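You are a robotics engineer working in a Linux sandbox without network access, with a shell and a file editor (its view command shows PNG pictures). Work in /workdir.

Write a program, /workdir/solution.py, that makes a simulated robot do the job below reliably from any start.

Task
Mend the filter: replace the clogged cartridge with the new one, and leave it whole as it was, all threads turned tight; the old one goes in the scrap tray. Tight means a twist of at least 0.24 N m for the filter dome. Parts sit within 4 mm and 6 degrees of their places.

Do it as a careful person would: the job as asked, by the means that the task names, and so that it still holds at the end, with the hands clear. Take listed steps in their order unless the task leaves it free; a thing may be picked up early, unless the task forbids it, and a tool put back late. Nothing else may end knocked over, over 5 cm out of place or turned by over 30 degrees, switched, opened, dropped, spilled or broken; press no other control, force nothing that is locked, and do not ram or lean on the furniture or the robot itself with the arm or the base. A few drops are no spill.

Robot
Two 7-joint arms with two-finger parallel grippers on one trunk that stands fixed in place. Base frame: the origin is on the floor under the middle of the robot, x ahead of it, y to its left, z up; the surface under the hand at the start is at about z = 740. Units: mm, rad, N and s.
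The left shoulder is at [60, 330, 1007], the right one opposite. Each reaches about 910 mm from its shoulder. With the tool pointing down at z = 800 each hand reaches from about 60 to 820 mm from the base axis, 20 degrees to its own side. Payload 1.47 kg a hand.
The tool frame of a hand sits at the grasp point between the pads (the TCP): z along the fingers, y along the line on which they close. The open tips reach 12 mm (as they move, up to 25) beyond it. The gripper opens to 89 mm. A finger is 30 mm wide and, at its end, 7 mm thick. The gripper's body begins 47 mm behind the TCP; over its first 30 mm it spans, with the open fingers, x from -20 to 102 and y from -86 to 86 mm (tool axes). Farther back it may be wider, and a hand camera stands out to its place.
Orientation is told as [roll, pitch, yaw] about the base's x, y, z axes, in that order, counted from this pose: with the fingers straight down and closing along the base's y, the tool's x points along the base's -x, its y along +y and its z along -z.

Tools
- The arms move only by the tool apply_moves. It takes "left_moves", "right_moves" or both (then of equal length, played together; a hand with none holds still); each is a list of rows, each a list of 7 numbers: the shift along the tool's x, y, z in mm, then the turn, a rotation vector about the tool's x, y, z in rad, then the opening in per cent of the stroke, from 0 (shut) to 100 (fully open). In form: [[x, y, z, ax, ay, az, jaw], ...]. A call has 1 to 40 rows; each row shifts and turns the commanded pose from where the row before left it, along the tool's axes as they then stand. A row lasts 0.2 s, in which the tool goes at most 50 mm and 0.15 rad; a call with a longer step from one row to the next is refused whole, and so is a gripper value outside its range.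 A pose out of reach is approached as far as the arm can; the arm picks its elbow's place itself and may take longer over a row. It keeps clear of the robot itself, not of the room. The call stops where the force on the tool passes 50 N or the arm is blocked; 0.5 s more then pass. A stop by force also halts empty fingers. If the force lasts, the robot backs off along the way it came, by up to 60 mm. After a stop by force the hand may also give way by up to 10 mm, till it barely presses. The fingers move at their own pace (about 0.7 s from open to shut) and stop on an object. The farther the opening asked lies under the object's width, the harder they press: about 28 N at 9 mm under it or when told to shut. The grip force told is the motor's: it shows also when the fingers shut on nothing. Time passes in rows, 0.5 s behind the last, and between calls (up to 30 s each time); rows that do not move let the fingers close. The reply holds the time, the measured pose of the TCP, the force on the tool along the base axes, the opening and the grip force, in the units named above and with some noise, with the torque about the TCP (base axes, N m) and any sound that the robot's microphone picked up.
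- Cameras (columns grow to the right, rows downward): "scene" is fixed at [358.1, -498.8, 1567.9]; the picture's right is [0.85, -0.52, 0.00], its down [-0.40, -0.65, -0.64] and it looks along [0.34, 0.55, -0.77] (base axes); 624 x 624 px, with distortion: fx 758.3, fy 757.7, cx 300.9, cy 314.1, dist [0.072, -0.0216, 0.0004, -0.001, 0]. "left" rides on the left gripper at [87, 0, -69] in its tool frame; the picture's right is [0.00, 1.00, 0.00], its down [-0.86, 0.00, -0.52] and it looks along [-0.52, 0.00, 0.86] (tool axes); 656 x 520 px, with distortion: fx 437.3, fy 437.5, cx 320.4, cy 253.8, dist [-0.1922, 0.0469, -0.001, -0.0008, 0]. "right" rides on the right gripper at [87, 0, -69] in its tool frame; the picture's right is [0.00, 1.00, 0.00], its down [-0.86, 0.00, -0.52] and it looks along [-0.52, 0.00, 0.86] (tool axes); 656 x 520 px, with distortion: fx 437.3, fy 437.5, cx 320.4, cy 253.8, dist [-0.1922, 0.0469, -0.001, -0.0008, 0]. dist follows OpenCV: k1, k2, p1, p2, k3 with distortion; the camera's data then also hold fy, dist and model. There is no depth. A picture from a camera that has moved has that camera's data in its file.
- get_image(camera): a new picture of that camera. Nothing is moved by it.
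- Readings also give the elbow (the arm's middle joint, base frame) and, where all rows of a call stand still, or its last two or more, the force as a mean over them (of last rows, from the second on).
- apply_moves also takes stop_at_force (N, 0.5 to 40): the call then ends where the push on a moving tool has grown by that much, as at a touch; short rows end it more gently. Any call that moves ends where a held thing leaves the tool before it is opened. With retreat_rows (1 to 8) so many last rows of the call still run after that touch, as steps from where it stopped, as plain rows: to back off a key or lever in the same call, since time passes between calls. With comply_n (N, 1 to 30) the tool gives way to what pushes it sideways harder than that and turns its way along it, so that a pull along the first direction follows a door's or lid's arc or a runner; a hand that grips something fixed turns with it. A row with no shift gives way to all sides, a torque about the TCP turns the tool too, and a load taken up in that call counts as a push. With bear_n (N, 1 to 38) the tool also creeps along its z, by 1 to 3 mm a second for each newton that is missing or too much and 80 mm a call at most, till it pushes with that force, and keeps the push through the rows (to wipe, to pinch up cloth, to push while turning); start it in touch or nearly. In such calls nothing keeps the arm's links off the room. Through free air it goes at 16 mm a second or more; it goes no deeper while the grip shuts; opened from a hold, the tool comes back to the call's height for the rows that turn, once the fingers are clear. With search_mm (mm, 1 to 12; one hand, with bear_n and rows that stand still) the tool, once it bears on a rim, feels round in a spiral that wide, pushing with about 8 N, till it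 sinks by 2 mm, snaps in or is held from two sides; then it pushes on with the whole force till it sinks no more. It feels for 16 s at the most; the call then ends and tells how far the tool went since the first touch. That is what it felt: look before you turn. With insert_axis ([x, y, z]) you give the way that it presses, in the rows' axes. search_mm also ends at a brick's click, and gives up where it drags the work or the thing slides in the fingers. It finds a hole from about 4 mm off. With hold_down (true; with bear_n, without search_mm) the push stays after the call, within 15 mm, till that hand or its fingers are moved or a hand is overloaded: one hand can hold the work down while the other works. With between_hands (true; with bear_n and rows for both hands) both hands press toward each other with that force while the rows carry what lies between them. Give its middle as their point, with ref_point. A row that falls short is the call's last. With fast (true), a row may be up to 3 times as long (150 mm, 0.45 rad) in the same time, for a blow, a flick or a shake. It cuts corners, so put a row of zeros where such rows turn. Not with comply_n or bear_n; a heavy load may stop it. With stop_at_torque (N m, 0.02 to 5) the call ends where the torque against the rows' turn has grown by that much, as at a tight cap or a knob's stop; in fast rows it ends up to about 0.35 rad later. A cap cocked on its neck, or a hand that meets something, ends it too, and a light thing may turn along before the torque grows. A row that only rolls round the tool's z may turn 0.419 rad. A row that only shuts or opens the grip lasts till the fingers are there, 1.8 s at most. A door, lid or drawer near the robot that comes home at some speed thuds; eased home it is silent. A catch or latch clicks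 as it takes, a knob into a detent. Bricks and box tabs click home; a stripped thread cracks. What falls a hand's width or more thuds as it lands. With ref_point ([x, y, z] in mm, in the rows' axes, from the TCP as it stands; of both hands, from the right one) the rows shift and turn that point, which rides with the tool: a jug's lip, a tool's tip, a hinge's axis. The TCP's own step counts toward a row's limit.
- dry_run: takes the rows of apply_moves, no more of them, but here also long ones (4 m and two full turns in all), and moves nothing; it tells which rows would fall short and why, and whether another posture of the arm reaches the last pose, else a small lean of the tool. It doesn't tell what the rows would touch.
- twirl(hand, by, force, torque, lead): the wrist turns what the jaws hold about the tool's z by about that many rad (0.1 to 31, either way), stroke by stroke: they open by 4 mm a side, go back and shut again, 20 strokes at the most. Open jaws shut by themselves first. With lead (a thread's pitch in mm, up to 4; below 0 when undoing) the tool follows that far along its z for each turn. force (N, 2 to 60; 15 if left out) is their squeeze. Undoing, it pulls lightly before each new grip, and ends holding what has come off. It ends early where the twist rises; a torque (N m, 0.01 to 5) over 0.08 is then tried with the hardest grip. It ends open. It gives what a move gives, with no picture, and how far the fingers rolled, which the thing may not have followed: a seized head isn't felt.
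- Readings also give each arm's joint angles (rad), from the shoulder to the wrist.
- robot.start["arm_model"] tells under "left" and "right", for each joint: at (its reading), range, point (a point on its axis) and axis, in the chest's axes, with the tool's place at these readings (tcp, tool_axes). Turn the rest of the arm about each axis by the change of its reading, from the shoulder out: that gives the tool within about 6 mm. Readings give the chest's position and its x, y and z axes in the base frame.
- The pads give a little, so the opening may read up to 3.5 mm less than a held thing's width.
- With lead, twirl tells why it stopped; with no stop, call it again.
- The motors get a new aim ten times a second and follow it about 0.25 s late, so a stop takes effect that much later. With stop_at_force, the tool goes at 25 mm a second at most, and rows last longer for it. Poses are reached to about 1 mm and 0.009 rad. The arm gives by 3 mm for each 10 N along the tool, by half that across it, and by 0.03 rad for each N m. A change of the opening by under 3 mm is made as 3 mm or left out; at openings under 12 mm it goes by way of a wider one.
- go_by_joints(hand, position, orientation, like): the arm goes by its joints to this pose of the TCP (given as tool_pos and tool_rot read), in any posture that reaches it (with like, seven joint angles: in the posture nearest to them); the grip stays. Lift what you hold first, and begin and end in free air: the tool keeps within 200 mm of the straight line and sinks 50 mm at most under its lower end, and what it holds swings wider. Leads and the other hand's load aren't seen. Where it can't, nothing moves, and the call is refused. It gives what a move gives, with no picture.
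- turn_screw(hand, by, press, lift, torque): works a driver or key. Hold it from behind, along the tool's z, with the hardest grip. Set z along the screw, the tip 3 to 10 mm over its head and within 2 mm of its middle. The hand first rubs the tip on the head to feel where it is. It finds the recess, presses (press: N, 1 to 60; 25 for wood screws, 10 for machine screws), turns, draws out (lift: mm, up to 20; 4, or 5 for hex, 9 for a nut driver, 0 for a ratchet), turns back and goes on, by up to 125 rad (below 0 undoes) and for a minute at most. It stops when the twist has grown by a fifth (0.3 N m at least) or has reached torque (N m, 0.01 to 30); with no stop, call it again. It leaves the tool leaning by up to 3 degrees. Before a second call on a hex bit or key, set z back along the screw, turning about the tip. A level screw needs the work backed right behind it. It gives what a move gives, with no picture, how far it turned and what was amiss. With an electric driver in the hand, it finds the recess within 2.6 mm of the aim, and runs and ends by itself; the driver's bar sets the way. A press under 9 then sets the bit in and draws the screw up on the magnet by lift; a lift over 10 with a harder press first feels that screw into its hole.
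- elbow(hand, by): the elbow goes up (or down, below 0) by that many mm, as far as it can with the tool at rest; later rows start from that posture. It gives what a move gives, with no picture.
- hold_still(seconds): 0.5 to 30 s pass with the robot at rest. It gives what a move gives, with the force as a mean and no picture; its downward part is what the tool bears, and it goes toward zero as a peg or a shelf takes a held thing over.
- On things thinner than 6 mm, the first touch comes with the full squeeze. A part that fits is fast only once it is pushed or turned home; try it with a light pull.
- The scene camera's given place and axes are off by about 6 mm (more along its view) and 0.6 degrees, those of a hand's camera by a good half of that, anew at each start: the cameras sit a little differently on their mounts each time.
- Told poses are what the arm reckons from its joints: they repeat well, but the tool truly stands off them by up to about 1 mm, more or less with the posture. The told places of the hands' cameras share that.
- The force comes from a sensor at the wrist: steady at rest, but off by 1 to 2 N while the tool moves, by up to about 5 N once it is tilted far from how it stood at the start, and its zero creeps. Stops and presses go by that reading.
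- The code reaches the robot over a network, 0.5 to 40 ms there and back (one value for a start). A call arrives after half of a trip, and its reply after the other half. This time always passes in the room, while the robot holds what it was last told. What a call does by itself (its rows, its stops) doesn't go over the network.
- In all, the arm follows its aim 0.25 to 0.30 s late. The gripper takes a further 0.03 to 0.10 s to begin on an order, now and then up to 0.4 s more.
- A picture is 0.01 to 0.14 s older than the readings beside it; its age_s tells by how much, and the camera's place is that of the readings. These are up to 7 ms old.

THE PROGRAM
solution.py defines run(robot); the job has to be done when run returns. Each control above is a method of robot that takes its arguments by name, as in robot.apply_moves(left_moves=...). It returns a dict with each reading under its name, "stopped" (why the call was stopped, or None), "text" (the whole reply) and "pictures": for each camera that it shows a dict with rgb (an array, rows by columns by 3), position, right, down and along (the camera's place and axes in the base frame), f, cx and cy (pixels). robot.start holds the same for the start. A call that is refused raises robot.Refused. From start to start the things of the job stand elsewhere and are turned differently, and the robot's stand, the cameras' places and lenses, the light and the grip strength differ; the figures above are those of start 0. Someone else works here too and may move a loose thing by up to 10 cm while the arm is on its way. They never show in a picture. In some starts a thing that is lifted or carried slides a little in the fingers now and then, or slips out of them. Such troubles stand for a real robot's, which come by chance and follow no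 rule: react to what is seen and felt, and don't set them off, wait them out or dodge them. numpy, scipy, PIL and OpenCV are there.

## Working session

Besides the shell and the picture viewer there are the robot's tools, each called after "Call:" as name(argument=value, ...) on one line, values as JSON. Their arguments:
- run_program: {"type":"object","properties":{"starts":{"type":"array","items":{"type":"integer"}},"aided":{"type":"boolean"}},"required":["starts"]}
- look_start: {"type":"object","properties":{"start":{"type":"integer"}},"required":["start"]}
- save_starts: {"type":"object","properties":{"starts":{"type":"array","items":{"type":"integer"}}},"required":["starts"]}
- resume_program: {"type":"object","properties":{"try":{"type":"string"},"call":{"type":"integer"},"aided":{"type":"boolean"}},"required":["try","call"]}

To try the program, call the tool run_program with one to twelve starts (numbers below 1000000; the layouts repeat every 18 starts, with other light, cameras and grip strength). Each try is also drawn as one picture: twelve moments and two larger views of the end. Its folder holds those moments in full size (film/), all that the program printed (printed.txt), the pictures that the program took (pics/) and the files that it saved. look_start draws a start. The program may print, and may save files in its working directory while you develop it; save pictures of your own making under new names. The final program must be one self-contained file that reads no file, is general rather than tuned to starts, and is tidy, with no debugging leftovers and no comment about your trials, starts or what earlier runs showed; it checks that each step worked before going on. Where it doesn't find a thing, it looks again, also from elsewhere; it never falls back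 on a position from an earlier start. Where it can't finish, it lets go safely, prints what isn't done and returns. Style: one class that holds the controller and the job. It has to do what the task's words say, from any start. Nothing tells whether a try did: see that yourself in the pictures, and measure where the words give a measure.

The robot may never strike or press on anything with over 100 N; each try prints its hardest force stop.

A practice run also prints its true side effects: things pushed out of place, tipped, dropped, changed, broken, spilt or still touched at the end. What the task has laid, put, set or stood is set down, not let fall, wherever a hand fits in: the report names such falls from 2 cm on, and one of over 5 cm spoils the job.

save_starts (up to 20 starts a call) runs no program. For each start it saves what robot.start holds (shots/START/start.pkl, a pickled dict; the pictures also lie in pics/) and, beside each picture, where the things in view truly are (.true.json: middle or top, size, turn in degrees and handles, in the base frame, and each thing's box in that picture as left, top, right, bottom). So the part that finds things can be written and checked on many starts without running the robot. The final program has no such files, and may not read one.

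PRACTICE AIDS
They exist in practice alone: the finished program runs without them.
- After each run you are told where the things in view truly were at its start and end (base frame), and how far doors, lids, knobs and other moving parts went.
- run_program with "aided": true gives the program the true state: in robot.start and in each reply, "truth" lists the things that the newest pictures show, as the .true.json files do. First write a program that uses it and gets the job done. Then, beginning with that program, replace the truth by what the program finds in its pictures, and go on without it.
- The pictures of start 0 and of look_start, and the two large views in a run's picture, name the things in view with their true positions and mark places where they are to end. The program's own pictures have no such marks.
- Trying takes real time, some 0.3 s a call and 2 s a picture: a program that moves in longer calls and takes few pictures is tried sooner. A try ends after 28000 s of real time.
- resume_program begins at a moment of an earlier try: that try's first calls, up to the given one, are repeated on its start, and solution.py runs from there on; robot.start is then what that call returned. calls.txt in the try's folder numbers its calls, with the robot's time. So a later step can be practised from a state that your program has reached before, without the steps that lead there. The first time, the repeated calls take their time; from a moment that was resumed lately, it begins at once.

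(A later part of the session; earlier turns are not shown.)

View /workdir/v/a.png

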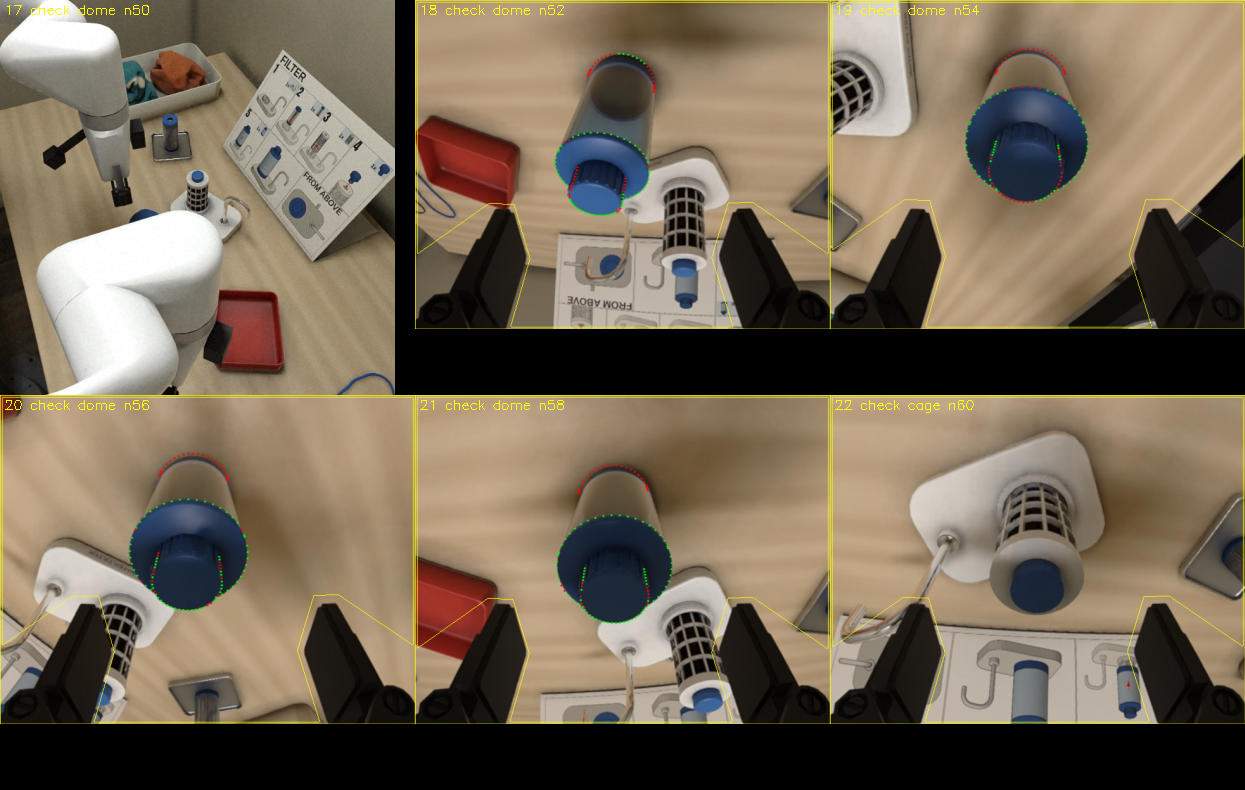

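```bash
cd /workdir; wc -l dev/*.py; cat dev/vis.py
```

```text
    52 dev/base.py
     5 dev/build.py
    12 dev/col.py
    14 dev/data.py
    99 dev/devtail.py
    13 dev/e1.py
    20 dev/e2.py
    15 dev/e3.py
    32 dev/e4.py
    27 dev/e5.py
    16 dev/e6.py
   887 dev/job.py
    35 dev/kin.py
    12 dev/mont.py
    22 dev/rect.py
    56 dev/samples.py
    82 dev/shape.py
    16 dev/show.py
    12 dev/slides.py
    37 dev/t1.py
    20 dev/t10.py
    23 dev/t2.py
     9 dev/t3.py
    20 dev/t4.py
     9 dev/t5.py
    17 dev/t6.py
    21 dev/t7.py
    11 dev/t8.py
    16 dev/t9.py
    20 dev/top.py
    19 dev/u1.py
    19 dev/u2.py
    11 dev/u3.py
   165 dev/v0.py
   159 dev/v0drop.py
   390 dev/vis.py
  2393 total
from functools import lru_cache

import cv2
import numpy as np
from scipy.spatial.transform import Rotation

TABLE = 740.0
UP = np.array([0.0, 0.0, 1.0])
BLUE, BROWN, RED, PALE, LATTICE, PLEATS, WOOD, ANY = range(8)


def cartridge(paper):
    return [(0, 8, 7.2, 20.6, BLUE), (8, 92, 7, 20.4, paper), (92, 100.2, 7.3, 20.8, BLUE)]


# Every thing is a stack of pieces: (bottom, top, bore, radius, look), in mm from its foot.
# A piece with three more numbers is a rounded rectangle: (middle x, half x, half y) of its core.
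SHAPES = {
    "dome": [(0, 18, 32.2, 35.8, BLUE), (18, 122, 0, 35.4, ANY), (122, 126.6, 0, 35.7, BLUE),
             (126.6, 152.6, 0, 18.4, BLUE)],
    "cage": [(0, 6, 22, 25.3, PALE), (6, 92.1, 0, 25.1, LATTICE), (92.1, 101.3, 7.6, 25.4, PALE),
             *[(z, z + 2.4, 22, 25.4, PALE) for z in (26.9, 48.9, 70.9)]],
    "stopper": [(0, 16, 0, 6.3, BLUE), (16, 27.7, 0, 13.5, BLUE)],
    "old cartridge": cartridge(BROWN),
    "new cartridge": cartridge(PLEATS),
    "base": [(0, 22.7, 0, 28, PALE, 27.3, 54, 26.6), (24, 37.4, 27.1, 31.8, PALE), (24, 46.5, 0, 5.4, PALE)],
    "tray": [(0, 39, 0, 14, RED, 0, 61, 51)],
}
SPOUT = (0, 141, 0, 8, ANY, 117, 33, 0)
TWINS = {"old cartridge": "new cartridge", "new cartridge": "old cartridge"}
FLAT = ("base", "tray")
# A height on each thing's axis, and the look that a picture must show there.
MARKS = {"dome": (130, BLUE), "cage": (50, LATTICE), "stopper": (20, BLUE), "old cartridge": (96, BLUE),
         "new cartridge": (96, BLUE), "base": (24, PALE), "tray": (40, RED)}


def unit(vectors):
    return vectors / (np.linalg.norm(vectors, axis=-1, keepdims=True) + 1e-9)


def ramp(values, zero, one):
    return np.clip((values - zero) / (one - zero), 0, 1)


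def turn(vector):
    return Rotation.from_rotvec(vector).as_matrix()


def frame(origin, rotation=np.eye(3)):
    pose = np.eye(4)
    pose[:3, :3], pose[:3, 3] = rotation, origin
    return pose


def carry(pose, points):
    return points @ pose[:3, :3].T + pose[:3, 3]


def tilt_of(pose):
    return np.arccos(np.clip(pose[2, 2], -1, 1))


def height_of(name):
    return max(piece[1] for piece in SHAPES[name])


def middle_of(name, pose):
    return carry(pose, UP * height_of(name) / 2)


def lowest(name, pose):
    """The height of the lowest point of a round thing."""
    tilt = tilt_of(pose)
    return pose[2, 3] + min(z * np.cos(tilt) - piece[3] * np.sin(tilt) for piece in SHAPES[name] for z in piece[:2])


def project(view, points):
    """Pixels of points of the base frame."""
    local = (points - view["camera"][:3, 3]) @ view["camera"][:3, :3]
    depth = np.maximum(local[..., 2], 1.0)
    x, y = local[..., 0] / depth, local[..., 1] / depth
    k1, k2, p1, p2, k3 = view["dist"]
    r2 = np.minimum(x * x + y * y, 2.0)
    gain = 1 + r2 * (k1 + r2 * (k2 + r2 * k3))
    bent = np.stack([x * gain + 2 * p1 * x * y + p2 * (r2 + 2 * x * x),
                     y * gain + 2 * p2 * x * y + p1 * (r2 + 2 * y * y)], -1)
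    return bent * view["focal"] + view["centre"]


def sample(image, pixels):
    """Interpolated values at pixels; zero outside the picture."""
    flat = pixels.reshape(-1, 2).astype(np.float32)
    padded = np.resize(flat, (len(flat) // 512 + 1, 512, 2))
    values = cv2.remap(image, padded, None, cv2.INTER_LINEAR)
    return values.reshape(-1, *image.shape[2:])[:len(flat)].reshape(*pixels.shape[:-1], *image.shape[2:])


def chroma(rgb):
    """Red over blue and red over green, as logarithms: nearly free of the brightness."""
    logs = np.log(cv2.GaussianBlur(rgb.astype(np.float32), (0, 0), 1.2) + 6)
    return logs[..., :1] - logs[..., [2, 1]]


def make_view(picture, mount, wood, tool=None, gap=0.0):
    """A picture with its corrected camera and a map for every look; wood is the table's chroma."""
    rgb = picture["rgb"].astype(np.float32)
    told = frame(picture["position"], np.transpose([picture[k] for k in ("right", "down", "along")]))
    view = {"told": told, "camera": told @ mount, "dist": picture["dist"],
            "focal": np.array([picture["f"], picture["fy"]]), "centre": np.array([picture["cx"], picture["cy"]])}
    warmth, redness = np.moveaxis(chroma(rgb) - wood, -1, 0)
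    light = cv2.GaussianBlur(rgb.mean(2), (0, 0), 1.0)
    blue, red = ramp(warmth, -0.35, -0.55), ramp(redness, 0.55, 0.75)
    brown = ramp(redness, 0.1, 0.2) * (1 - red)
    shade = np.log(np.percentile(light, 70) / (light + 1)).clip(0, 0.8)
    pale = ramp(warmth - 0.2 * shade, -0.08, -0.16) * (1 - blue)
    lattice = ramp(np.sqrt(np.abs(cv2.cornerMinEigenVal(np.log(light + 20), 21))), 0.02, 0.05) * (1 - blue)
    pleats = (1 - blue) * (1 - brown) * (1 - red)
    table = pleats * (1 - pale) * ramp(light, 35, 55)
    view["looks"] = np.float32([blue, brown, red, pale, lattice, pleats, table])
    view["colour"] = np.dstack([cv2.GaussianBlur(rgb, (0, 0), 0.7), warmth]).astype(np.float32)
    view["clear"] = np.pad(np.ones((rgb.shape[0] - 8, rgb.shape[1] - 8), np.float32), 4)
    for side in (-1, 1) if tool is not None else ():
        corners = [(x, side * (gap / 2 + y), z) for x in (-17, 17)
                   for y, z in ((-1, tip_of(gap) + 1), (10, tip_of(gap) + 1), (-1, -50), (45, -50))]
        pixels = project(view, carry(tool, np.array(corners)))
        cv2.fillConvexPoly(view["clear"], cv2.convexHull(pixels.round().astype(np.int32)), 0)
    return view


def tip_of(gap):
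    """How far the fingertips reach beyond the TCP at this opening."""
    return 25 - 13 * (gap / 89) ** 2.3


def girth(piece, count):
    """Points round a piece at height zero and the outward directions there."""
    angles = (np.arange(count) + 0.5) * 2 * np.pi / count
    out = np.c_[np.cos(angles), np.sin(angles), np.zeros(count)]
    if len(piece) == 5:
        return piece[3] * out, out
    middle, half = np.array([piece[5], 0, 0]), np.array([*piece[6:], 0])
    rays = out * (half + piece[3]) * 1.2
    core = np.clip(rays, -half, half)
    out = unit(rays - core)
    return middle + core + piece[3] * out, out


@lru_cache(None)
def edge_table(name):
    """Points that may show as edges; per row: place, outward, end (-1, 1, 0 on a wall), bare, tint, bore.

    The tint is 1 on blue pieces, -1 on red ones and 0 on others."""
    rows = []
    for piece in SHAPES[name]:
        bottom, top, bore, radius, look = piece[:5]
        points, out = girth(piece, 48 if len(piece) == 5 else 96)
        step, tint = 1 if radius > 10 else 3, (look == BLUE) - (look == RED)
        for z, end in ((bottom, -1), (top, 1)):
            covers = [other[4] for other in SHAPES[name]
                      if len(piece) == 5 and other[0] < z + end < other[1] and other[3] > radius - 3]
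            bare = not covers
            if look in (BLUE, PALE, RED) and look not in covers:
                rows += [(*p + z * UP, *o, end, bare, tint, 0) for p, o in zip(points[::step], out[::step])]
            if bore and bare:
                rows += [(*bore * o + z * UP, *-o, end, 1, 0, 1) for o in out[::1 if bore > 10 else 2]]
        if len(piece) == 5 and look != ANY:
            rows += [(*p + z * UP, *o, 0, 0, tint, 0)
                     for z in np.arange(bottom + 2, top - 1, 3.0) for p, o in zip(points, out)]
    return np.array(rows, float)


def hidden(points, eye, name, pose):
    """Which points the thing hides from the eye."""
    inverse = np.linalg.inv(pose)
    start = carry(inverse, points)
    ray = carry(inverse, eye) - start + 1e-6
    result = np.zeros(len(points), bool)
    for bottom, top, bore, radius, *_ in (piece for piece in SHAPES[name] if len(piece) == 5):
        ends = np.sort((np.array([[bottom + 0.3], [top - 0.3]]) - start[:, 2]) / ray[:, 2], 0).clip(0, 1)
        nearest = np.clip(-(start * ray)[:, :2].sum(1) / (ray[:, :2] ** 2).sum(1), *ends)
        spans = np.linalg.norm(start[:, :2] + np.vstack([ends, nearest])[..., None] * ray[:, :2], axis=-1)
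        result |= (ends[1] > ends[0]) & (spans[2] < radius - 0.6) & (spans.max(0) > bore + 0.6)
    return result


def edges_in_view(view, name, pose, others):
    """For each edge point in view: its place on the thing, its pixel, the outward normal and its tint."""
    table = edge_table(name)
    points, out, (end, bare, tint, bore) = table[:, :3], table[:, 3:6], table[:, 6:].T
    eye = view["camera"][:3, 3]
    sight = carry(np.linalg.inv(pose), eye) - points
    facing = (unit(sight[:, :2]) * out[:, :2]).sum(1)
    wall, face = facing > 0, end * unit(sight)[:, 2] > np.where(bare > 0, 0, 0.5)
    rim = np.where(bare > 0, wall != face, wall & ~face)
    keep = np.where(end == 0, np.abs(facing) < 0.066, np.where(bore > 0, face, rim))
    if name in FLAT:
        keep = (keep | face & (tint == 0)) & (end > 0)
    points, out, end, tint, wall = (column[keep] for column in (points, out, end, tint, wall))
    along = np.where(end[:, None] == 0, UP, np.cross(UP, out))
    inward = np.where((wall & (end != 0))[:, None], -end[:, None] * UP, -out)
    world = carry(pose, points)
    pixels = project(view, world)
    normal = unit(project(view, carry(pose, points + along)) - pixels)[:, ::-1] * [1, -1]
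    normal *= -np.sign((normal * (project(view, carry(pose, points + inward)) - pixels)).sum(1))[:, None]
    seen = sample(view["clear"], pixels) > 0.9
    for other, place in [(name, pose), *others]:
        seen &= ~hidden(world, eye, other, place)
    return points[seen], pixels[seen], normal[seen], tint[seen]


def slide(views, name, pose, others, span):
    """The shifts of the pose, within span (x, y, z), that lay its edges on the most contrast; the best three."""
    shifts = np.stack(np.meshgrid(*[np.arange(-half, half + 0.1, 1.5) for half in span]), -1).reshape(-1, 3)
    votes = np.zeros(len(shifts))
    for view in views:
        points, _, normal, tint = edges_in_view(view, name, pose, others)
        if len(points) > 12:
            pixels = project(view, carry(pose, points) + shifts[:, None])
            inside, outside = (sample(view["colour"], pixels + step * normal) for step in (-3, 3))
            contrast = np.linalg.norm((inside - outside)[..., :3], axis=-1) / (inside[..., :3].mean(-1) + 40)
            votes += (ramp(contrast, 0.05, 0.25) * np.where(tint, ramp(tint * inside[..., 3], -0.1, -0.3), 1)).sum(1)
    chosen = []
    for _ in range(3 if votes.any() else 0):
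        chosen.append(shifts[np.argmax(votes)])
        votes[np.linalg.norm(shifts - chosen[-1], axis=1) < 3] = 0
    return [frame(shift) @ pose for shift in chosen]


def match_edges(view, name, pose, others, reach):
    """For each edge point in view: its place on the thing, the normal, the edge found and its strength."""
    points, pixels, normal, tint = edges_in_view(view, name, pose, others)
    if len(points) < 12:
        return np.zeros((0, 3)), np.zeros((0, 2)), np.zeros((0, 2)), np.zeros(0)
    tangent = normal[:, ::-1] * [1, -1]
    steps = np.arange(-reach - 3, reach + 4)
    line = pixels[:, None] + steps[:, None] * normal[:, None]
    profile = sum(sample(view["colour"], line + shift * tangent[:, None]) for shift in (-1.5, 0, 1.5)) / 3
    slope = np.linalg.norm(profile[:, 3:-1, :3] - profile[:, 1:-3, :3], axis=2)
    strength = (slope / (profile[:, 2:-2, :3].mean(2) + 40))[:, 1:-1]
    tint = tint[:, None]
    inside, outside = tint * profile[:, 1:-5, 3], tint * profile[:, 5:-1, 3]
    border = np.maximum(ramp(outside - inside, 0.0, 0.15), 0.7 * ramp(outside, -0.45, -0.6))
    border = np.where(tint > 0, border, ramp(outside, -0.5, -0.3))
    strength *= np.where(tint, border * ramp(inside, -0.1, -0.3), 1)
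    strength *= (slope[:, 1:-1] >= slope[:, :-2]) & (slope[:, 1:-1] >= slope[:, 2:])
    best = np.argmax(np.sqrt(strength) * (1 - 0.5 * (steps[3:-3] / reach) ** 2), 1)
    index = np.arange(len(points))
    before, peak, after = (slope[index, best + k] for k in range(3))
    offset = steps[3:-3][best] + np.clip((after - before) / (2 * (2 * peak - before - after) + 1e-6), -0.5, 0.5)
    return points, normal, pixels + offset[:, None] * normal, ramp(strength[index, best], 0.03, 0.12)


def fit(views, name, pose, spread, others=(), mount=None, reaches=(12, 9, 6, 4, 3, 3)):
    """Pull the thing's edges onto those of the pictures; gives the pose and the share of edges that agree.

    spread is how far the pose may go: across (mm), up (mm), tilt (rad), turn (rad).
    With mount, the camera's place on the hand is fitted too, and that array is updated."""
    middle = middle_of(name, pose)
    scale = np.r_[np.repeat(spread, [2, 1, 2, 1]), [] if mount is None else [4, 4, 6, 0.007, 0.007, 0.007]]

    def placed(state):
        value = state * scale
        if mount is not None:
            mount[:] = frame(value[6:9], turn(value[9:]))
            for view in views:
                view["camera"] = view["told"] @ mount
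        return frame(middle + value[:3], turn(value[3:6])) @ frame(-middle) @ pose

    def misses(state):
        place = placed(state)
        return np.concatenate([((project(view, carry(place, points)) - found) * normal).sum(1)
                               for view, (points, normal, found, _) in zip(views, matches)])

    state = np.zeros(len(scale))
    for reach in reaches:
        matches = [match_edges(view, name, placed(state), others, reach) for view in views]
        strength = np.concatenate([match[3] for match in matches])
        if not len(strength):
            return pose, 0.0
        slopes = np.transpose([(misses(state + 1e-3 * step) - misses(state)) / 1e-3 for step in np.eye(len(state))])
        for softness in (reach / 2, reach / 4):
            miss = misses(state)
            weighted = slopes.T * strength / (1 + (miss / softness) ** 2) / 2.0 ** 2
            state -= np.linalg.solve(weighted @ slopes + np.eye(len(state)), weighted @ miss + state)
    return placed(state), np.mean(strength * np.exp(-misses(state) ** 2))


@lru_cache(None)
def patch_table(name):
    """Points with a look to expect; per row: place, facing, look, wanted. Round things turn x to the eye."""
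    pieces = SHAPES[name]
    if name in FLAT:
        return np.array([(*p + pieces[0][1] * UP + step * o, *UP, pieces[0][4], step < 0)
                         for p, o in zip(*girth(pieces[0], 20)) for step in (-9, 9)], float)
    rows = []
    for bottom, top, bore, radius, look in pieces[:3 if name == "cage" else None]:
        if look == ANY:
            continue
        narrow = radius < 0.7 * max(piece[3] for piece in pieces)
        shy = UP * narrow * (1 if bottom else -1)
        for z in np.linspace(bottom, top, 2 * min(3, int((top - bottom) // 14) + 1) * (look != PALE) + 1)[1::2]:
            outs = [np.array([np.cos(a), np.sin(a), 0]) for a in (-0.7, 0, 0.7)]
            rows += [(*radius * o + z * UP, *o + shy, look, 1) for o in outs]
            if look not in (PLEATS, LATTICE) and not narrow:
                rows += [(0, side * (radius + 6), z, 0, 0, 0, look, 0) for side in (-1, 1)]
        for z, end in ((bottom, -1), (top, 1)):
            if z in (0, height_of(name)):
                rows += [(0, 0, z + end * 8, 0.5, 0, 0, look, 0)] * (look == BLUE and narrow)
                rows += [(*0.8 * radius * o + z * UP, *end * UP, look, 1)
                         for o in girth((0,) * 5, 6)[1] if bore < radius / 2]
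                rows += [(-radius - 6, 0, z, *end * UP, look, 0), (radius + 6, 0, z, *-end * UP, look, 0)] * (not narrow)
    return np.array(rows, float)


def likeness(view, name, origins, rotations):
    """How well the colours of the picture agree with the thing in each of many poses (0 to 1)."""
    table = patch_table(name)
    sight = unit(view["camera"][:3, 3] - origins - rotations[:, :, 2] * height_of(name) / 2)
    if name not in FLAT:
        side = unit(np.cross(rotations[:, :, 2], sight))
        rotations = np.stack([np.cross(side, rotations[:, :, 2]), side, rotations[:, :, 2]], -1)
    pixels = project(view, origins[:, None] + table[:, :3] @ rotations.transpose(0, 2, 1))
    facing = np.einsum("nij,ni->nj", rotations, sight) @ table[:, 3:6].T
    weight = np.where(table[:, 3:6].any(1), facing.clip(0, 1), 0.5)
    agree = np.zeros(weight.shape)
    for look in set(table[:, 6]):
        agree[:, table[:, 6] == look] = sample(view["looks"][int(look)], pixels[:, table[:, 6] == look])
    agree = 0.4 + sample(view["clear"], pixels) * (np.where(table[:, 7] > 0, agree, 1 - agree) - 0.4)
    shares = [(weight * agree)[:, rows].sum(1) / (weight[:, rows].sum(1) + 1e-6)
              for rows in (table[:, 7] == 0, table[:, 7] > 0)]
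    return shares[1] * (0.4 + 0.6 * shares[0])


def guesses(views, name, tilt, support, places, others, count):
    """The likeliest poses with this tilt on a support of this height, over the given places; with their likeness."""
    mark, look = MARKS[name]
    rise = -lowest(name, frame([0, 0, 0], turn([0, tilt, 0])))
    seeds = np.c_[places, np.full(len(places), support + rise + mark * np.cos(tilt))]
    level = tilt in (0, np.pi)
    marked = np.zeros(len(seeds))
    for view in views:
        shown = view["clear"] if level and name != "tray" else cv2.blur(view["looks"][look], (9, 9))
        visible = sample(shown, project(view, seeds)) > 0.5
        for other, place in others if name not in FLAT else ():
            visible[visible] = ~hidden(seeds[visible], view["camera"][:3, 3], other, place)
        marked += visible
    seeds = seeds[marked >= len(views) / 2]
    headings = 1 if level and name not in FLAT else 16 if name == "stopper" else 36
    found = []
    for heading in np.arange(headings if len(seeds) else 0) * 2 * np.pi / headings:
        rotation = turn(heading * UP) @ turn([0, tilt, 0])
        origins = seeds - mark * rotation[:, 2]
        scores = np.mean([likeness(view, name, origins, np.tile(rotation, (len(seeds), 1, 1))) for view in views], 0)
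        found += [(scores[k], frame(origins[k], rotation)) for k in np.argsort(-scores)[:60] if scores[k] > 0.4]
    chosen, ends = [], []
    for score, pose in sorted(found, key=lambda item: -item[0]):
        these = carry(pose, np.array([[0, 0, 0], [60, 0, 0] if name in FLAT else [0, 0, height_of(name)]]))
        if len(chosen) < count and all(np.abs(these - those).max() > 11 for those in ends):
            chosen.append((score, pose))
            ends.append(these)
    return chosen


def agreement(views, name, pose):
    """The thing's likeness in this pose; zero if it would lie in the table."""
    like = np.mean([likeness(view, name, pose[None, :3, 3], pose[None, :3, :3]) for view in views])
    return like * ramp(lowest(name, pose), TABLE - 16, TABLE - 4)


def best_fit(views, name, poses, others):
    """Fit each of the poses; gives the best with its score (0 to 1). What looks more like its twin scores nothing."""
    best = (None, 0.0)
    for guess in poses:
        pose, share = fit(views, name, guess, (8, 0.5, 0.002, 0.15) if name in FLAT else (8, 6, 0.2, 0.2), others)
        own, twin = (agreement(views, kind, pose) for kind in (name, TWINS.get(name, name)))
        best = max(best, (pose, share * own * (own >= twin)), key=lambda item: item[1])
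    return best


def track(views, name, pose, others):
    """The pose near the expected one that fits best, or None. Height and tilt change only on clear evidence."""
    across = [pose, *slide(views, name, pose, others, (10.5, 10.5, 0))]
    tries = [(guess, (4, 0.2, 0.001, 0.08 if name in FLAT or tilt_of(pose) > 0.5 else 0.001), 0.1) for guess in across]
    if name not in FLAT:
        around = [pose, *slide(views, name, pose, others, (6, 6, 9))]
        tries += [(guess, (4, 4, tilt, tilt), bonus) for guess in around for tilt, bonus in ((0.001, 0.04), (0.1, 0))]
    fits = [(*fit(views, name, guess, spread, others, reaches=(7, 5, 4, 3, 3)), bonus)
            for guess, spread, bonus in tries]
    pose, share, _ = max(fits, key=lambda item: item[1] + item[2])
    return pose if share > (0.42 if agreement(views, name, pose) > 0.2 else 0.6) else None
```

```bash
cd /workdir; sed -n 1,450p dev/job.py
```

```text
DOWN = np.diag([-1.0, 1.0, -1.0])
SIDES = {"left": 1, "right": -1}
OPEN = 88.8
WRIST = np.array([0, 0, -276.0])
REACH = 722
CELL = 5
GRID = np.stack(np.meshgrid(np.arange(150, 1000, CELL), np.arange(-700, 701, CELL), indexing="ij"), -1)

# The height of each part's foot when it is in place, in the order of the work.
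SEATS = {"old cartridge": TABLE + 24, "new cartridge": TABLE + 24, "cage": TABLE + 26, "stopper": TABLE + 111,
         "dome": TABLE + 24}
THREAD_START, THREAD_PITCH, TWIST = TABLE + 34, 4.0, 0.34
# The rims that a part's foot must pass on its way in: the thing that has the rim, and its height on that thing.
RIMS = {"new cartridge": [("base", 46.5)], "cage": [("new cartridge", 100.2), ("base", 37.4)],
        "stopper": [("cage", 98.2)], "dome": [("base", 37.4)]}
COVERS = {"old cartridge": ("cage", "dome"), "new cartridge": ("cage", "dome"), "cage": ("dome",), "stopper": ("dome",)}
# The TCP's height on the part's axis and the part's width there: taken from its top, its side and its foot.
GRIPS = {"dome": [(157.6, 37.6), (108, 71), (8, 71.6)], "cage": [(80, 50.5), (85, 50.5), (4, 50.5)],
         "stopper": [(42, 27), (29, 27), (-13, 12.6)], "old cartridge": [(78, 41), (82, 41), (2, 41)],
         "new cartridge": [(78, 41), (82, 41), (2, 41)]}
# How far the tool may pitch over the table, with its camera down and up.
PITCHES = (-0.46, 1.33)
NUDGES = [np.zeros(2)] + [radius * np.array([np.cos(angle), np.sin(angle)])
                          for radius in (1.2, 2.4) for angle in np.array([0, 3, 1, 4, 2, 5]) * np.pi / 3 + radius]


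def swing_to(axis):
    """The rotation vector that takes the vertical to this axis."""
    return unit(np.cross(UP, axis)) * np.arccos(np.clip(axis[2], -1, 1))


def pose_of(aim):
    """An aim is the TCP's place, the tool's swing from the vertical (2 numbers) and its unwrapped yaw."""
    return frame(aim[:3], turn([aim[3], aim[4], 0]) @ turn(aim[5] * UP) @ DOWN)


def aim_of(pose, near_yaw):
    swing = swing_to(-pose[:3, 2])
    rest = turn(-swing) @ pose[:3, :3] @ DOWN @ turn(-near_yaw * UP)
    return np.r_[pose[:3, 3], swing[:2], near_yaw + np.arctan2(rest[1, 0], rest[0, 0])]


def shifted(aim, shift):
    return aim + np.r_[shift, 0, 0, 0]


def backed(aim, distance):
    return shifted(aim, -distance * pose_of(aim)[:3, 2])


def between(start, goal, step, angle=0.13):
    """Evenly spaced aims after start, up to the goal."""
    change = goal - start
    count = int(np.ceil(max(np.linalg.norm(change[:3]) / step, np.linalg.norm(change[3:]) / angle, 1)))
    return [start + change * (k + 1) / count for k in range(count)]


def apart(one, other):
    """How far two aims differ, in mm; a radian counts as 125 mm."""
    return max(np.linalg.norm((one - other)[:3]), 125 * np.linalg.norm((one - other)[3:]))


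def span(one, other):
    """The distance between points as seen from above."""
    return np.linalg.norm(one[..., :2] - other[..., :2], axis=-1)


def cells_of(points):
    return ((points[..., :2] - GRID[0, 0]) / CELL).round().astype(np.int32).clip(0, np.array(GRID.shape[:2]) - 1)


def depth_of(mask):
    """For each cell of the grid, how far it lies inside the mask."""
    return CELL * cv2.distanceTransform(np.pad(mask, 1).astype(np.uint8), cv2.DIST_L2, 5)[1:-1, 1:-1]


def relief(name, pose):
    """The height of a thing's top over each cell of the grid; zero beside it."""
    heights = np.zeros(GRID.shape[:2], np.float32)
    for piece in SHAPES[name] + [SPOUT] * (name == "base"):
        points = carry(pose, np.vstack([girth(piece, 24)[0] + z * UP for z in piece[:2]]))
        layer = np.zeros_like(heights)
        cv2.fillConvexPoly(layer, cv2.convexHull(cells_of(points)[:, ::-1].copy()), float(points[:, 2].max()))
        heights = np.maximum(heights, layer)
    return heights


def hand_outline(gap):
    """Points on the fingers, the gripper's body, the camera and the wrist, in the tool's frame."""
    tip, half = tip_of(gap), gap / 2
    points = [(x, side * (half + y), z) for side in (-1, 1) for x in (-15, 0, 15)
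              for y, z in ((1, tip), (7, tip), (16, -14))]
    points += [(x, y, -47) for x in (-20, 20) for y in np.linspace(-1, 1, 9) * max(half + 42, 70)]
    points += [(x, y, z) for x in (45, 75, 102) for y in (-30, 0, 30) for z in (-47, -90)]
    points += [(*50 * out[:2], z) for out in girth((0,) * 5, 10)[1] for z in (-120, -170, -220, -280)]
    return np.array(points, float)


def part_outline(name):
    return np.vstack([girth(piece, 12)[0] * share + z * UP for piece in SHAPES[name] for share in (0.4, 1)
                      for z in np.linspace(piece[0], piece[1], 2 + int(piece[1] - piece[0]) // 25)])


def pitch_in(grip):
    """The angle of a held part in the hand: zero when held from its top, positive with its top to the camera."""
    return (np.arctan2(grip[0, 2], -grip[2, 2]) + 2.4) % (2 * np.pi) - 2.4


def can_stand(grip):
    return PITCHES[0] - 0.08 < pitch_in(grip) < PITCHES[1] + 0.08


class FilterMender:
    """Swaps the filter's cartridge. Each step is chosen from where the things were last seen to be.

    A step that goes wrong raises RuntimeError; the hand is then emptied and all things are looked at anew."""

    def __init__(self, robot):
        self.robot = robot
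        self.readings = dict(robot.start)
        self.hand = "left"
        self.shoulders = {hand: np.add(robot.start["chest position"], [60, 330 * side, 0])
                          for hand, side in SIDES.items()}
        self.aims = {hand: self.measured_aim(hand) for hand in SIDES}
        self.gaps = {hand: OPEN for hand in SIDES}
        self.mounts = {}
        self.woods = {}
        self.votes = np.zeros((2, *GRID.shape[:2]))
        self.low = np.zeros(GRID.shape[:2], bool)
        self.where, self.last_seen, self.doubted, self.first_views = {}, {}, [], []
        self.held = self.grip = self.width = self.view = None
        self.surveyed = self.tight = False
        self.failures = 0

    # ---- The arms

    @property
    def aim(self):
        return self.aims[self.hand]

    def reading(self, name):
        return np.array(self.readings[f"{self.hand}_{name}"])

    def tool(self, hand=None):
        """The measured pose of a tool."""
        position, angles = (self.readings[f"{hand or self.hand}_tool_{name}"] for name in ("pos", "rot"))
        return frame(position, Rotation.from_euler("xyz", angles).as_matrix() @ DOWN)

    def bearing(self, point, hand=None):
        offset = point - self.shoulders[hand or self.hand]
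        return np.arctan2(offset[1], offset[0])

    def yaw_at(self, point, twist=0.5):
        """The yaw at which the wrist's last joint stands this far from its end."""
        return self.bearing(point) + SIDES[self.hand] * twist

    def measured_aim(self, hand):
        tool, twist = self.tool(hand), self.readings[f"{hand}_joint angles"][6] + 3.05
        return aim_of(tool, self.bearing(carry(tool, WRIST), hand) + SIDES[hand] * twist)

    def command(self, control, **arguments):
        """Call a control that moves the hand; gives the reason why it stopped, if any."""
        reply = getattr(self.robot, control)(**arguments)
        self.readings.update(reply)
        measured = self.measured_aim(self.hand)
        if np.abs(measured - self.aim)[3:].max() < 0.012:
            measured[3:] = self.aim[3:]
        self.aims[self.hand] = measured
        stop = reply["stopped"] or ""
        if self.held and ("left the tool" in stop or self.reading("finger_gap") < 0.7 * self.width):
            name = self.held
            self.note_drop()
            raise RuntimeError(f"the {name} slipped out of the fingers")
        return stop

    def rows(self, start, aims):
        rows, jaw = [], min(100.0, 100 * self.gaps[self.hand] / OPEN)
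        for before, after in zip([start, *aims], aims):
            change = np.linalg.inv(pose_of(before)) @ pose_of(after)
            rows.append([*change[:3, 3].tolist(), *Rotation.from_matrix(change[:3, :3]).as_rotvec().tolist(), jaw])
        return rows

    def move(self, *goals, step=30, angle=0.13, **limits):
        """Move straight through the goals, as far as the arm reaches; gives True if one of the limits ended it."""
        aims = [aim for start, goal in zip([self.aim, *goals], goals) for aim in between(start, goal, step, angle)]
        aims += [] if limits else [goals[-1]] * 2
        for first in range(0, len(aims), 40):
            batch = aims[first:first + 40]
            rows = self.rows(aims[first - 1] if first else self.aim, batch)
            self.aims[self.hand] = batch[-1]
            stop = self.command("apply_moves", **{f"{self.hand}_moves": rows}, **limits)
            if stop and limits and "passed its limit" not in stop and "blocked" not in stop:
                return True
            if stop:
                raise RuntimeError(f"the {self.hand} arm was stopped: {stop}")
            if apart(self.aim, batch[-1]) > 25:
                break
        return False

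    def set_gap(self, gap):
        self.gaps[self.hand] = min(gap, OPEN)
        self.move(self.aim)

    def feel_to(self, goal, force=3, step=3):
        """Move slowly till the goal or a touch; gives how far short of the goal the hand is."""
        self.move(goal, step=step, stop_at_force=force)
        return apart(self.aim, goal)

    def trim(self, local, point):
        """Bring a point of the tool's frame exactly to a point of the room."""
        for _ in range(3):
            miss = point - carry(self.tool(), local)
            if np.linalg.norm(miss[:2]) < 0.45 and abs(miss[2]) < 1:
                break
            self.move(shifted(self.aim, 0.8 * miss))

    def stretch(self, aim):
        return np.linalg.norm(carry(pose_of(aim), WRIST) - self.shoulders[self.hand])

    def raise_elbow(self):
        """Bring the elbow back up if it has swung out to the side."""
        shoulder = self.shoulders[self.hand]
        axis, elbow = unit(carry(self.tool(), WRIST) - shoulder), self.reading("elbow") - shoulder
        across = elbow - (elbow @ axis) * axis
        if np.linalg.norm(across) - across @ unit(UP - axis[2] * axis) > 45:
            self.command("elbow", hand=self.hand, by=200.0)

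    def leaned(self, aim):
        """The aim, leaning toward the shoulder about the held part's foot as far as the arm's reach demands."""
        pose = pose_of(aim)
        pivot = carry(pose, self.grip[:3, 3]) if self.held else aim[:3]
        axis = unit(np.cross(pivot - self.shoulders[self.hand], UP))
        for lean in np.arange(0, 0.6, 0.01):
            result = aim_of(frame(pivot, turn(lean * axis)) @ frame(-pivot) @ pose, aim[5])
            if self.stretch(result) <= REACH:
                break
        return result

    # ---- Finding a clear way

    def free(self):
        """The cells that the pictures showed as bare table."""
        return self.votes[1] >= np.maximum(1, 0.4 * self.votes[0])

    def unknown(self):
        """How deep each cell lies under things that are not of the job, or behind them."""
        return depth_of(~self.free() & ~self.low & (GRID[..., 0] > 330))

    def terrain(self, without=None):
        """The height to keep above, for each cell. An unknown thing is taken to be as steep as the leaflet."""
        unknown = self.unknown()
        heights = TABLE + np.minimum(8 * ~self.free() + 25 * (unknown > 0) + 2.8 * unknown, 270).astype(np.float32)
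        moving = [name for one in (without, self.held) if one for name in (one, *self.riders(one))]
        for name, pose in self.where.items():
            if name not in moving:
                heights = np.maximum(heights, relief(name, pose))
        return cv2.dilate(heights, cv2.getStructuringElement(cv2.MORPH_ELLIPSE, (5, 5)))

    def outline(self, gap=None):
        if self.held:
            return np.vstack([hand_outline(self.width), carry(self.grip, part_outline(self.held))])
        return hand_outline(gap or OPEN)

    @staticmethod
    def headroom(aims, outline, terrain):
        """How far the outline stays above the terrain at each aim."""
        points = np.array([carry(pose_of(aim), outline) for aim in aims])
        cells = cells_of(points)
        return (points[..., 2] - terrain[cells[..., 0], cells[..., 1]]).min(1)

    def travel(self, goal, step=30, strict=True):
        """Go to the goal, or as near above it as is clear, on the lowest of several routes."""
        self.raise_elbow()
        margin = 30 if self.held else 16
        terrain, outline, start = self.terrain(), self.outline(), self.aim
        aside = unit(np.cross((goal - start)[:3], UP))
        routes = []
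        for detour in (0, -80, 80, -160, 160) if self.held and span(start, goal) > 60 else (0,):
            via = shifted((start + goal) / 2, detour * aside)
            path = np.array([start, *between(start, via, 25), *between(via, goal, 25)])
            needed = np.maximum(path[:, 2] - self.headroom(path, outline, terrain) + margin, min(start[2], goal[2]))
            needed[[0, -1]] = np.maximum(needed[[0, -1]], path[[0, -1], 2])
            path[:, 2] = cv2.dilate(np.minimum(np.maximum.accumulate(needed),
                                               np.maximum.accumulate(needed[::-1])[::-1]), np.ones(3)).ravel()
            awkward = max(self.stretch(aim) for aim in path) > REACH + 60 or via[0] < 330 * (detour != 0)
            cost = path[:, 2].mean() + 0.2 * abs(detour) + 200 * awkward
            routes.append((cost, [*path, np.r_[goal[:2], needed[-1], goal[3:]]]))
        route = [self.leaned(aim) for aim in min(routes, key=lambda route: route[0])[1]]
        self.move(*route, step=step)
        if strict and apart(self.aim, route[-1]) > 25:
            raise RuntimeError(f"the {self.hand} arm did not reach its goal")

    def choose(self, aims, costs):
        """The index of the cheapest aim that suits the arm."""
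        costs = np.array(costs, float)
        for index, aim in enumerate(aims):
            twist = SIDES[self.hand] * (aim[5] - self.bearing(carry(pose_of(aim), WRIST)))
            stretch = self.stretch(aim)
            costs[index] += (2 * abs(twist - 0.5) + 200 * max(0, 0.1 - twist, twist - 5.7)
                             + max(0, stretch - REACH) + 0.3 * max(0, 430 - stretch))
        order = np.argsort(costs + np.random.default_rng(self.failures).uniform(0, min(self.failures, 4), len(costs)))
        for index in order[:10]:
            over = self.leaned(shifted(aims[index], 40 * UP))
            rows = self.rows(self.aim, between(self.aim, over, 100, 0.4) + [self.leaned(aims[index])])
            if "fall short" not in self.robot.dry_run(**{f"{self.hand}_moves": rows})["text"]:
                return index
        return order[0]

    def yaws(self, point):
        return [self.yaw_at(point, twist) for twist in np.arange(0.5, 5.8, 0.3)]

    def reaches(self, hand, points, limit=690):
        """Whether points are in the hand's reach and not far over on the other hand's side."""
        middle = self.where["base"][1, 3] if "base" in self.where else 0
        return (span(points, self.shoulders[hand]) < limit) & (SIDES[hand] * (points[..., 1] - middle) > -150)

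    def hand_for(self, point, wanted="left"):
        nearest = min(SIDES, key=lambda hand: span(point, self.shoulders[hand]))
        return next((hand for hand in (wanted, *SIDES) if self.reaches(hand, point)), nearest)

    def use(self, hand, point):
        """Make this the working hand, after taking the other one out of its way to the point."""
        self.hand = "right" if hand == "left" else "left"
        side = SIDES[self.hand]
        if side * (self.aim[1] - point[1]) < 320 or self.aim[2] < 1000:
            rest = np.array([470, side * max(side * point[1] + 340, side * self.aim[1]), 1030])
            self.travel(np.r_[rest, 0, 0, self.yaw_at(rest, 0.8)])
        self.hand = hand

    # ---- Seeing

    def view_of(self, camera, picture):
        hand = () if camera == "scene" else (self.tool(camera), self.readings[f"{camera}_finger_gap"])
        if camera not in self.woods:
            view = make_view(picture, np.eye(4), 0, *hand)
            pixels = project(view, np.dstack([GRID, np.full(GRID.shape[:2], TABLE)])[36:110, 70:210])
            self.woods[camera] = np.median(sample(chroma(picture["rgb"]), pixels[sample(view["clear"], pixels) > 0.9]), 0)
        return make_view(picture, self.mounts.get(camera, np.eye(4)), self.woods[camera], *hand)

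    def look(self, camera=None):
        camera = camera or self.hand
        self.readings.update(self.robot.get_image(camera=camera))
        if self.held:
            self.update(self.held, self.tool() @ self.grip)
        self.view = self.view_of(camera, self.readings["pictures"][camera])
        return self.view

    def look_from(self, point, twist=0.5, swing=(0, 0)):
        self.travel(np.r_[point, swing, self.yaw_at(point, twist)], strict=False)
        return self.look()

    def chart(self, views):
        """Note which cells these views show, and which of them as bare table."""
        for view in views:
            pixels = project(view, np.dstack([GRID, np.full(GRID.shape[:2], TABLE)]))
            shown = sample(view["clear"], pixels) > 0.9
            self.votes += [shown, shown & (sample(view["looks"][WOOD], pixels) > 0.6)]

    def others(self, name):
        return [(other, pose) for other, pose in self.where.items() if other != name]

    def riders(self, name):
        """The things that go along when this one moves."""
        if name == "base":
            return [part for part in SEATS if part != self.held and self.on_axis(part)]
        if name == "cage" and {"cage", "stopper"} <= set(self.where):
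            in_hole = np.linalg.norm(self.where["stopper"][:3, 3] - carry(self.where["cage"], 88 * UP)) < 12
            return ["stopper"] * bool(in_hole)
        return []

    def update(self, name, pose):
        if name in self.where:
            for rider in self.riders(name):
                self.where[rider] = pose @ np.linalg.inv(self.where[name]) @ self.where[rider]
        self.where[name] = pose
        if name in FLAT:
            self.low |= depth_of(relief(name, pose) == 0) < 25

    def forget(self, name):
        for one in [name, *self.riders(name)] if name in self.where else ():
            self.last_seen[one] = middle_of(one, self.where.pop(one))

    def settled(self, name, pose):
        """The pose, set plumb and on its support if it is nearly so. A cartridge is the same either way up."""
        if name in TWINS and tilt_of(pose) > np.pi / 2:
            pose = pose @ frame(height_of(name) * UP, turn([np.pi, 0, 0]))
        if name in FLAT or tilt_of(pose) > 0.07:
            return pose
        foot = middle_of(name, pose) - UP * height_of(name) / 2
        support = min((TABLE, TABLE + 4, SEATS[name]), key=lambda height: abs(height - foot[2]))
        return frame(np.r_[foot[:2], support if abs(support - foot[2]) < 2 else foot[2]])

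    def sees(self, name):
        """Whether the newest view shows the thing where it is expected; if so its pose is refined."""
        pose = track([self.view], name, self.where[name], self.others(name))
        if pose is not None:
            self.update(name, pose)
        return pose is not None

    def confirm(self, name):
        if not self.sees(name):
            raise RuntimeError(f"the {name} is not where it was")

    def rests(self, name):
        """The ways in which a thing may have come to rest: its tilt, the height of its lowest point, and where."""
        anywhere = self.unknown() < 35
        if name in FLAT:
            return [(0, TABLE, anywhere)]
        base = self.where["base"]
        on_base = depth_of(relief("base", base) == 0) < 30
        tilts = (0, 1.15, 1.57, np.pi) if name == "stopper" else (0, 0.6, 1.25, 1.57) + (1.85, np.pi) * (name not in TWINS)
        rests = [(tilt, *support) for tilt in tilts for support in ((TABLE + 1, anywhere), (TABLE + 23, on_base))]
        if name != "stopper":
            return rests + [(tilt, TABLE + height, span(GRID, base[:3, 3]) < 40)
                            for tilt in (0, 0.3) for height in (24, 36, 48, 75, 100, 125)]
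        for pose in (self.where[part] for part in ("cage", *TWINS) if part in self.where):
            ways = [(tilt, 0) for tilt in tilts] + [(0, 16), (0, 6), (0.4, 8)] if tilt_of(pose) < 0.2 else []
            rests += [(tilt, pose[2, 3] + 101 - depth, span(GRID, pose[:3, 3]) < 25) for tilt, depth in ways]
        return rests

    def candidates(self, views, name, rests, allowed):
        found = [item for tilt, support, region in rests
                 for item in guesses(views, name, tilt, support, GRID[allowed & region], self.others(name), 6)]
        return [pose for _, pose in sorted(found, key=lambda item: -item[0])[:36]]

    def inspect(self, name):
        """Close views of the thing from several sides."""
        pose = self.where[name]
        point = np.r_[middle_of(name, pose)[:2], max(relief(name, pose).max() + 45, TABLE + 170)]
        outward = unit(np.r_[(point - self.shoulders[self.hand])[:2], 0])
        views = []
        for back, lean, twist in ((60, 0.3, 0.5), (10, 0, 2.7), (10, 0, 1.6), (10, 0, 0.5)):
            swing = lean * np.cross(outward, UP)[:2]
            views.append(self.look_from(point - back * outward + 60 * lean * UP, twist, swing))
        return views

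    def calibrate(self, views, name, poses):
        """Fit the camera's place on the hand together with the pose of a standing thing."""
        for guess in poses[:3]:
            mount = np.eye(4)
            pose, share = fit(views, name, guess, (20, 0.3, 0.002, 0.1 if name in FLAT else 1e-4), mount=mount,
                              reaches=(45, 40, 32, 25, 20, 16, 12, 9, 6, 4, 3, 3))
            if share > 0.5 and np.linalg.norm(mount[:3, 3]) < 25:
                self.mounts[self.hand] = mount
                return [pose]
        return []

    def lookouts(self, name):
        """Sets of wide views to search in: from over the thing's last place, then on a tour of the table."""
        middle = self.where["base"][1, 3] if "base" in self.where else 0
```

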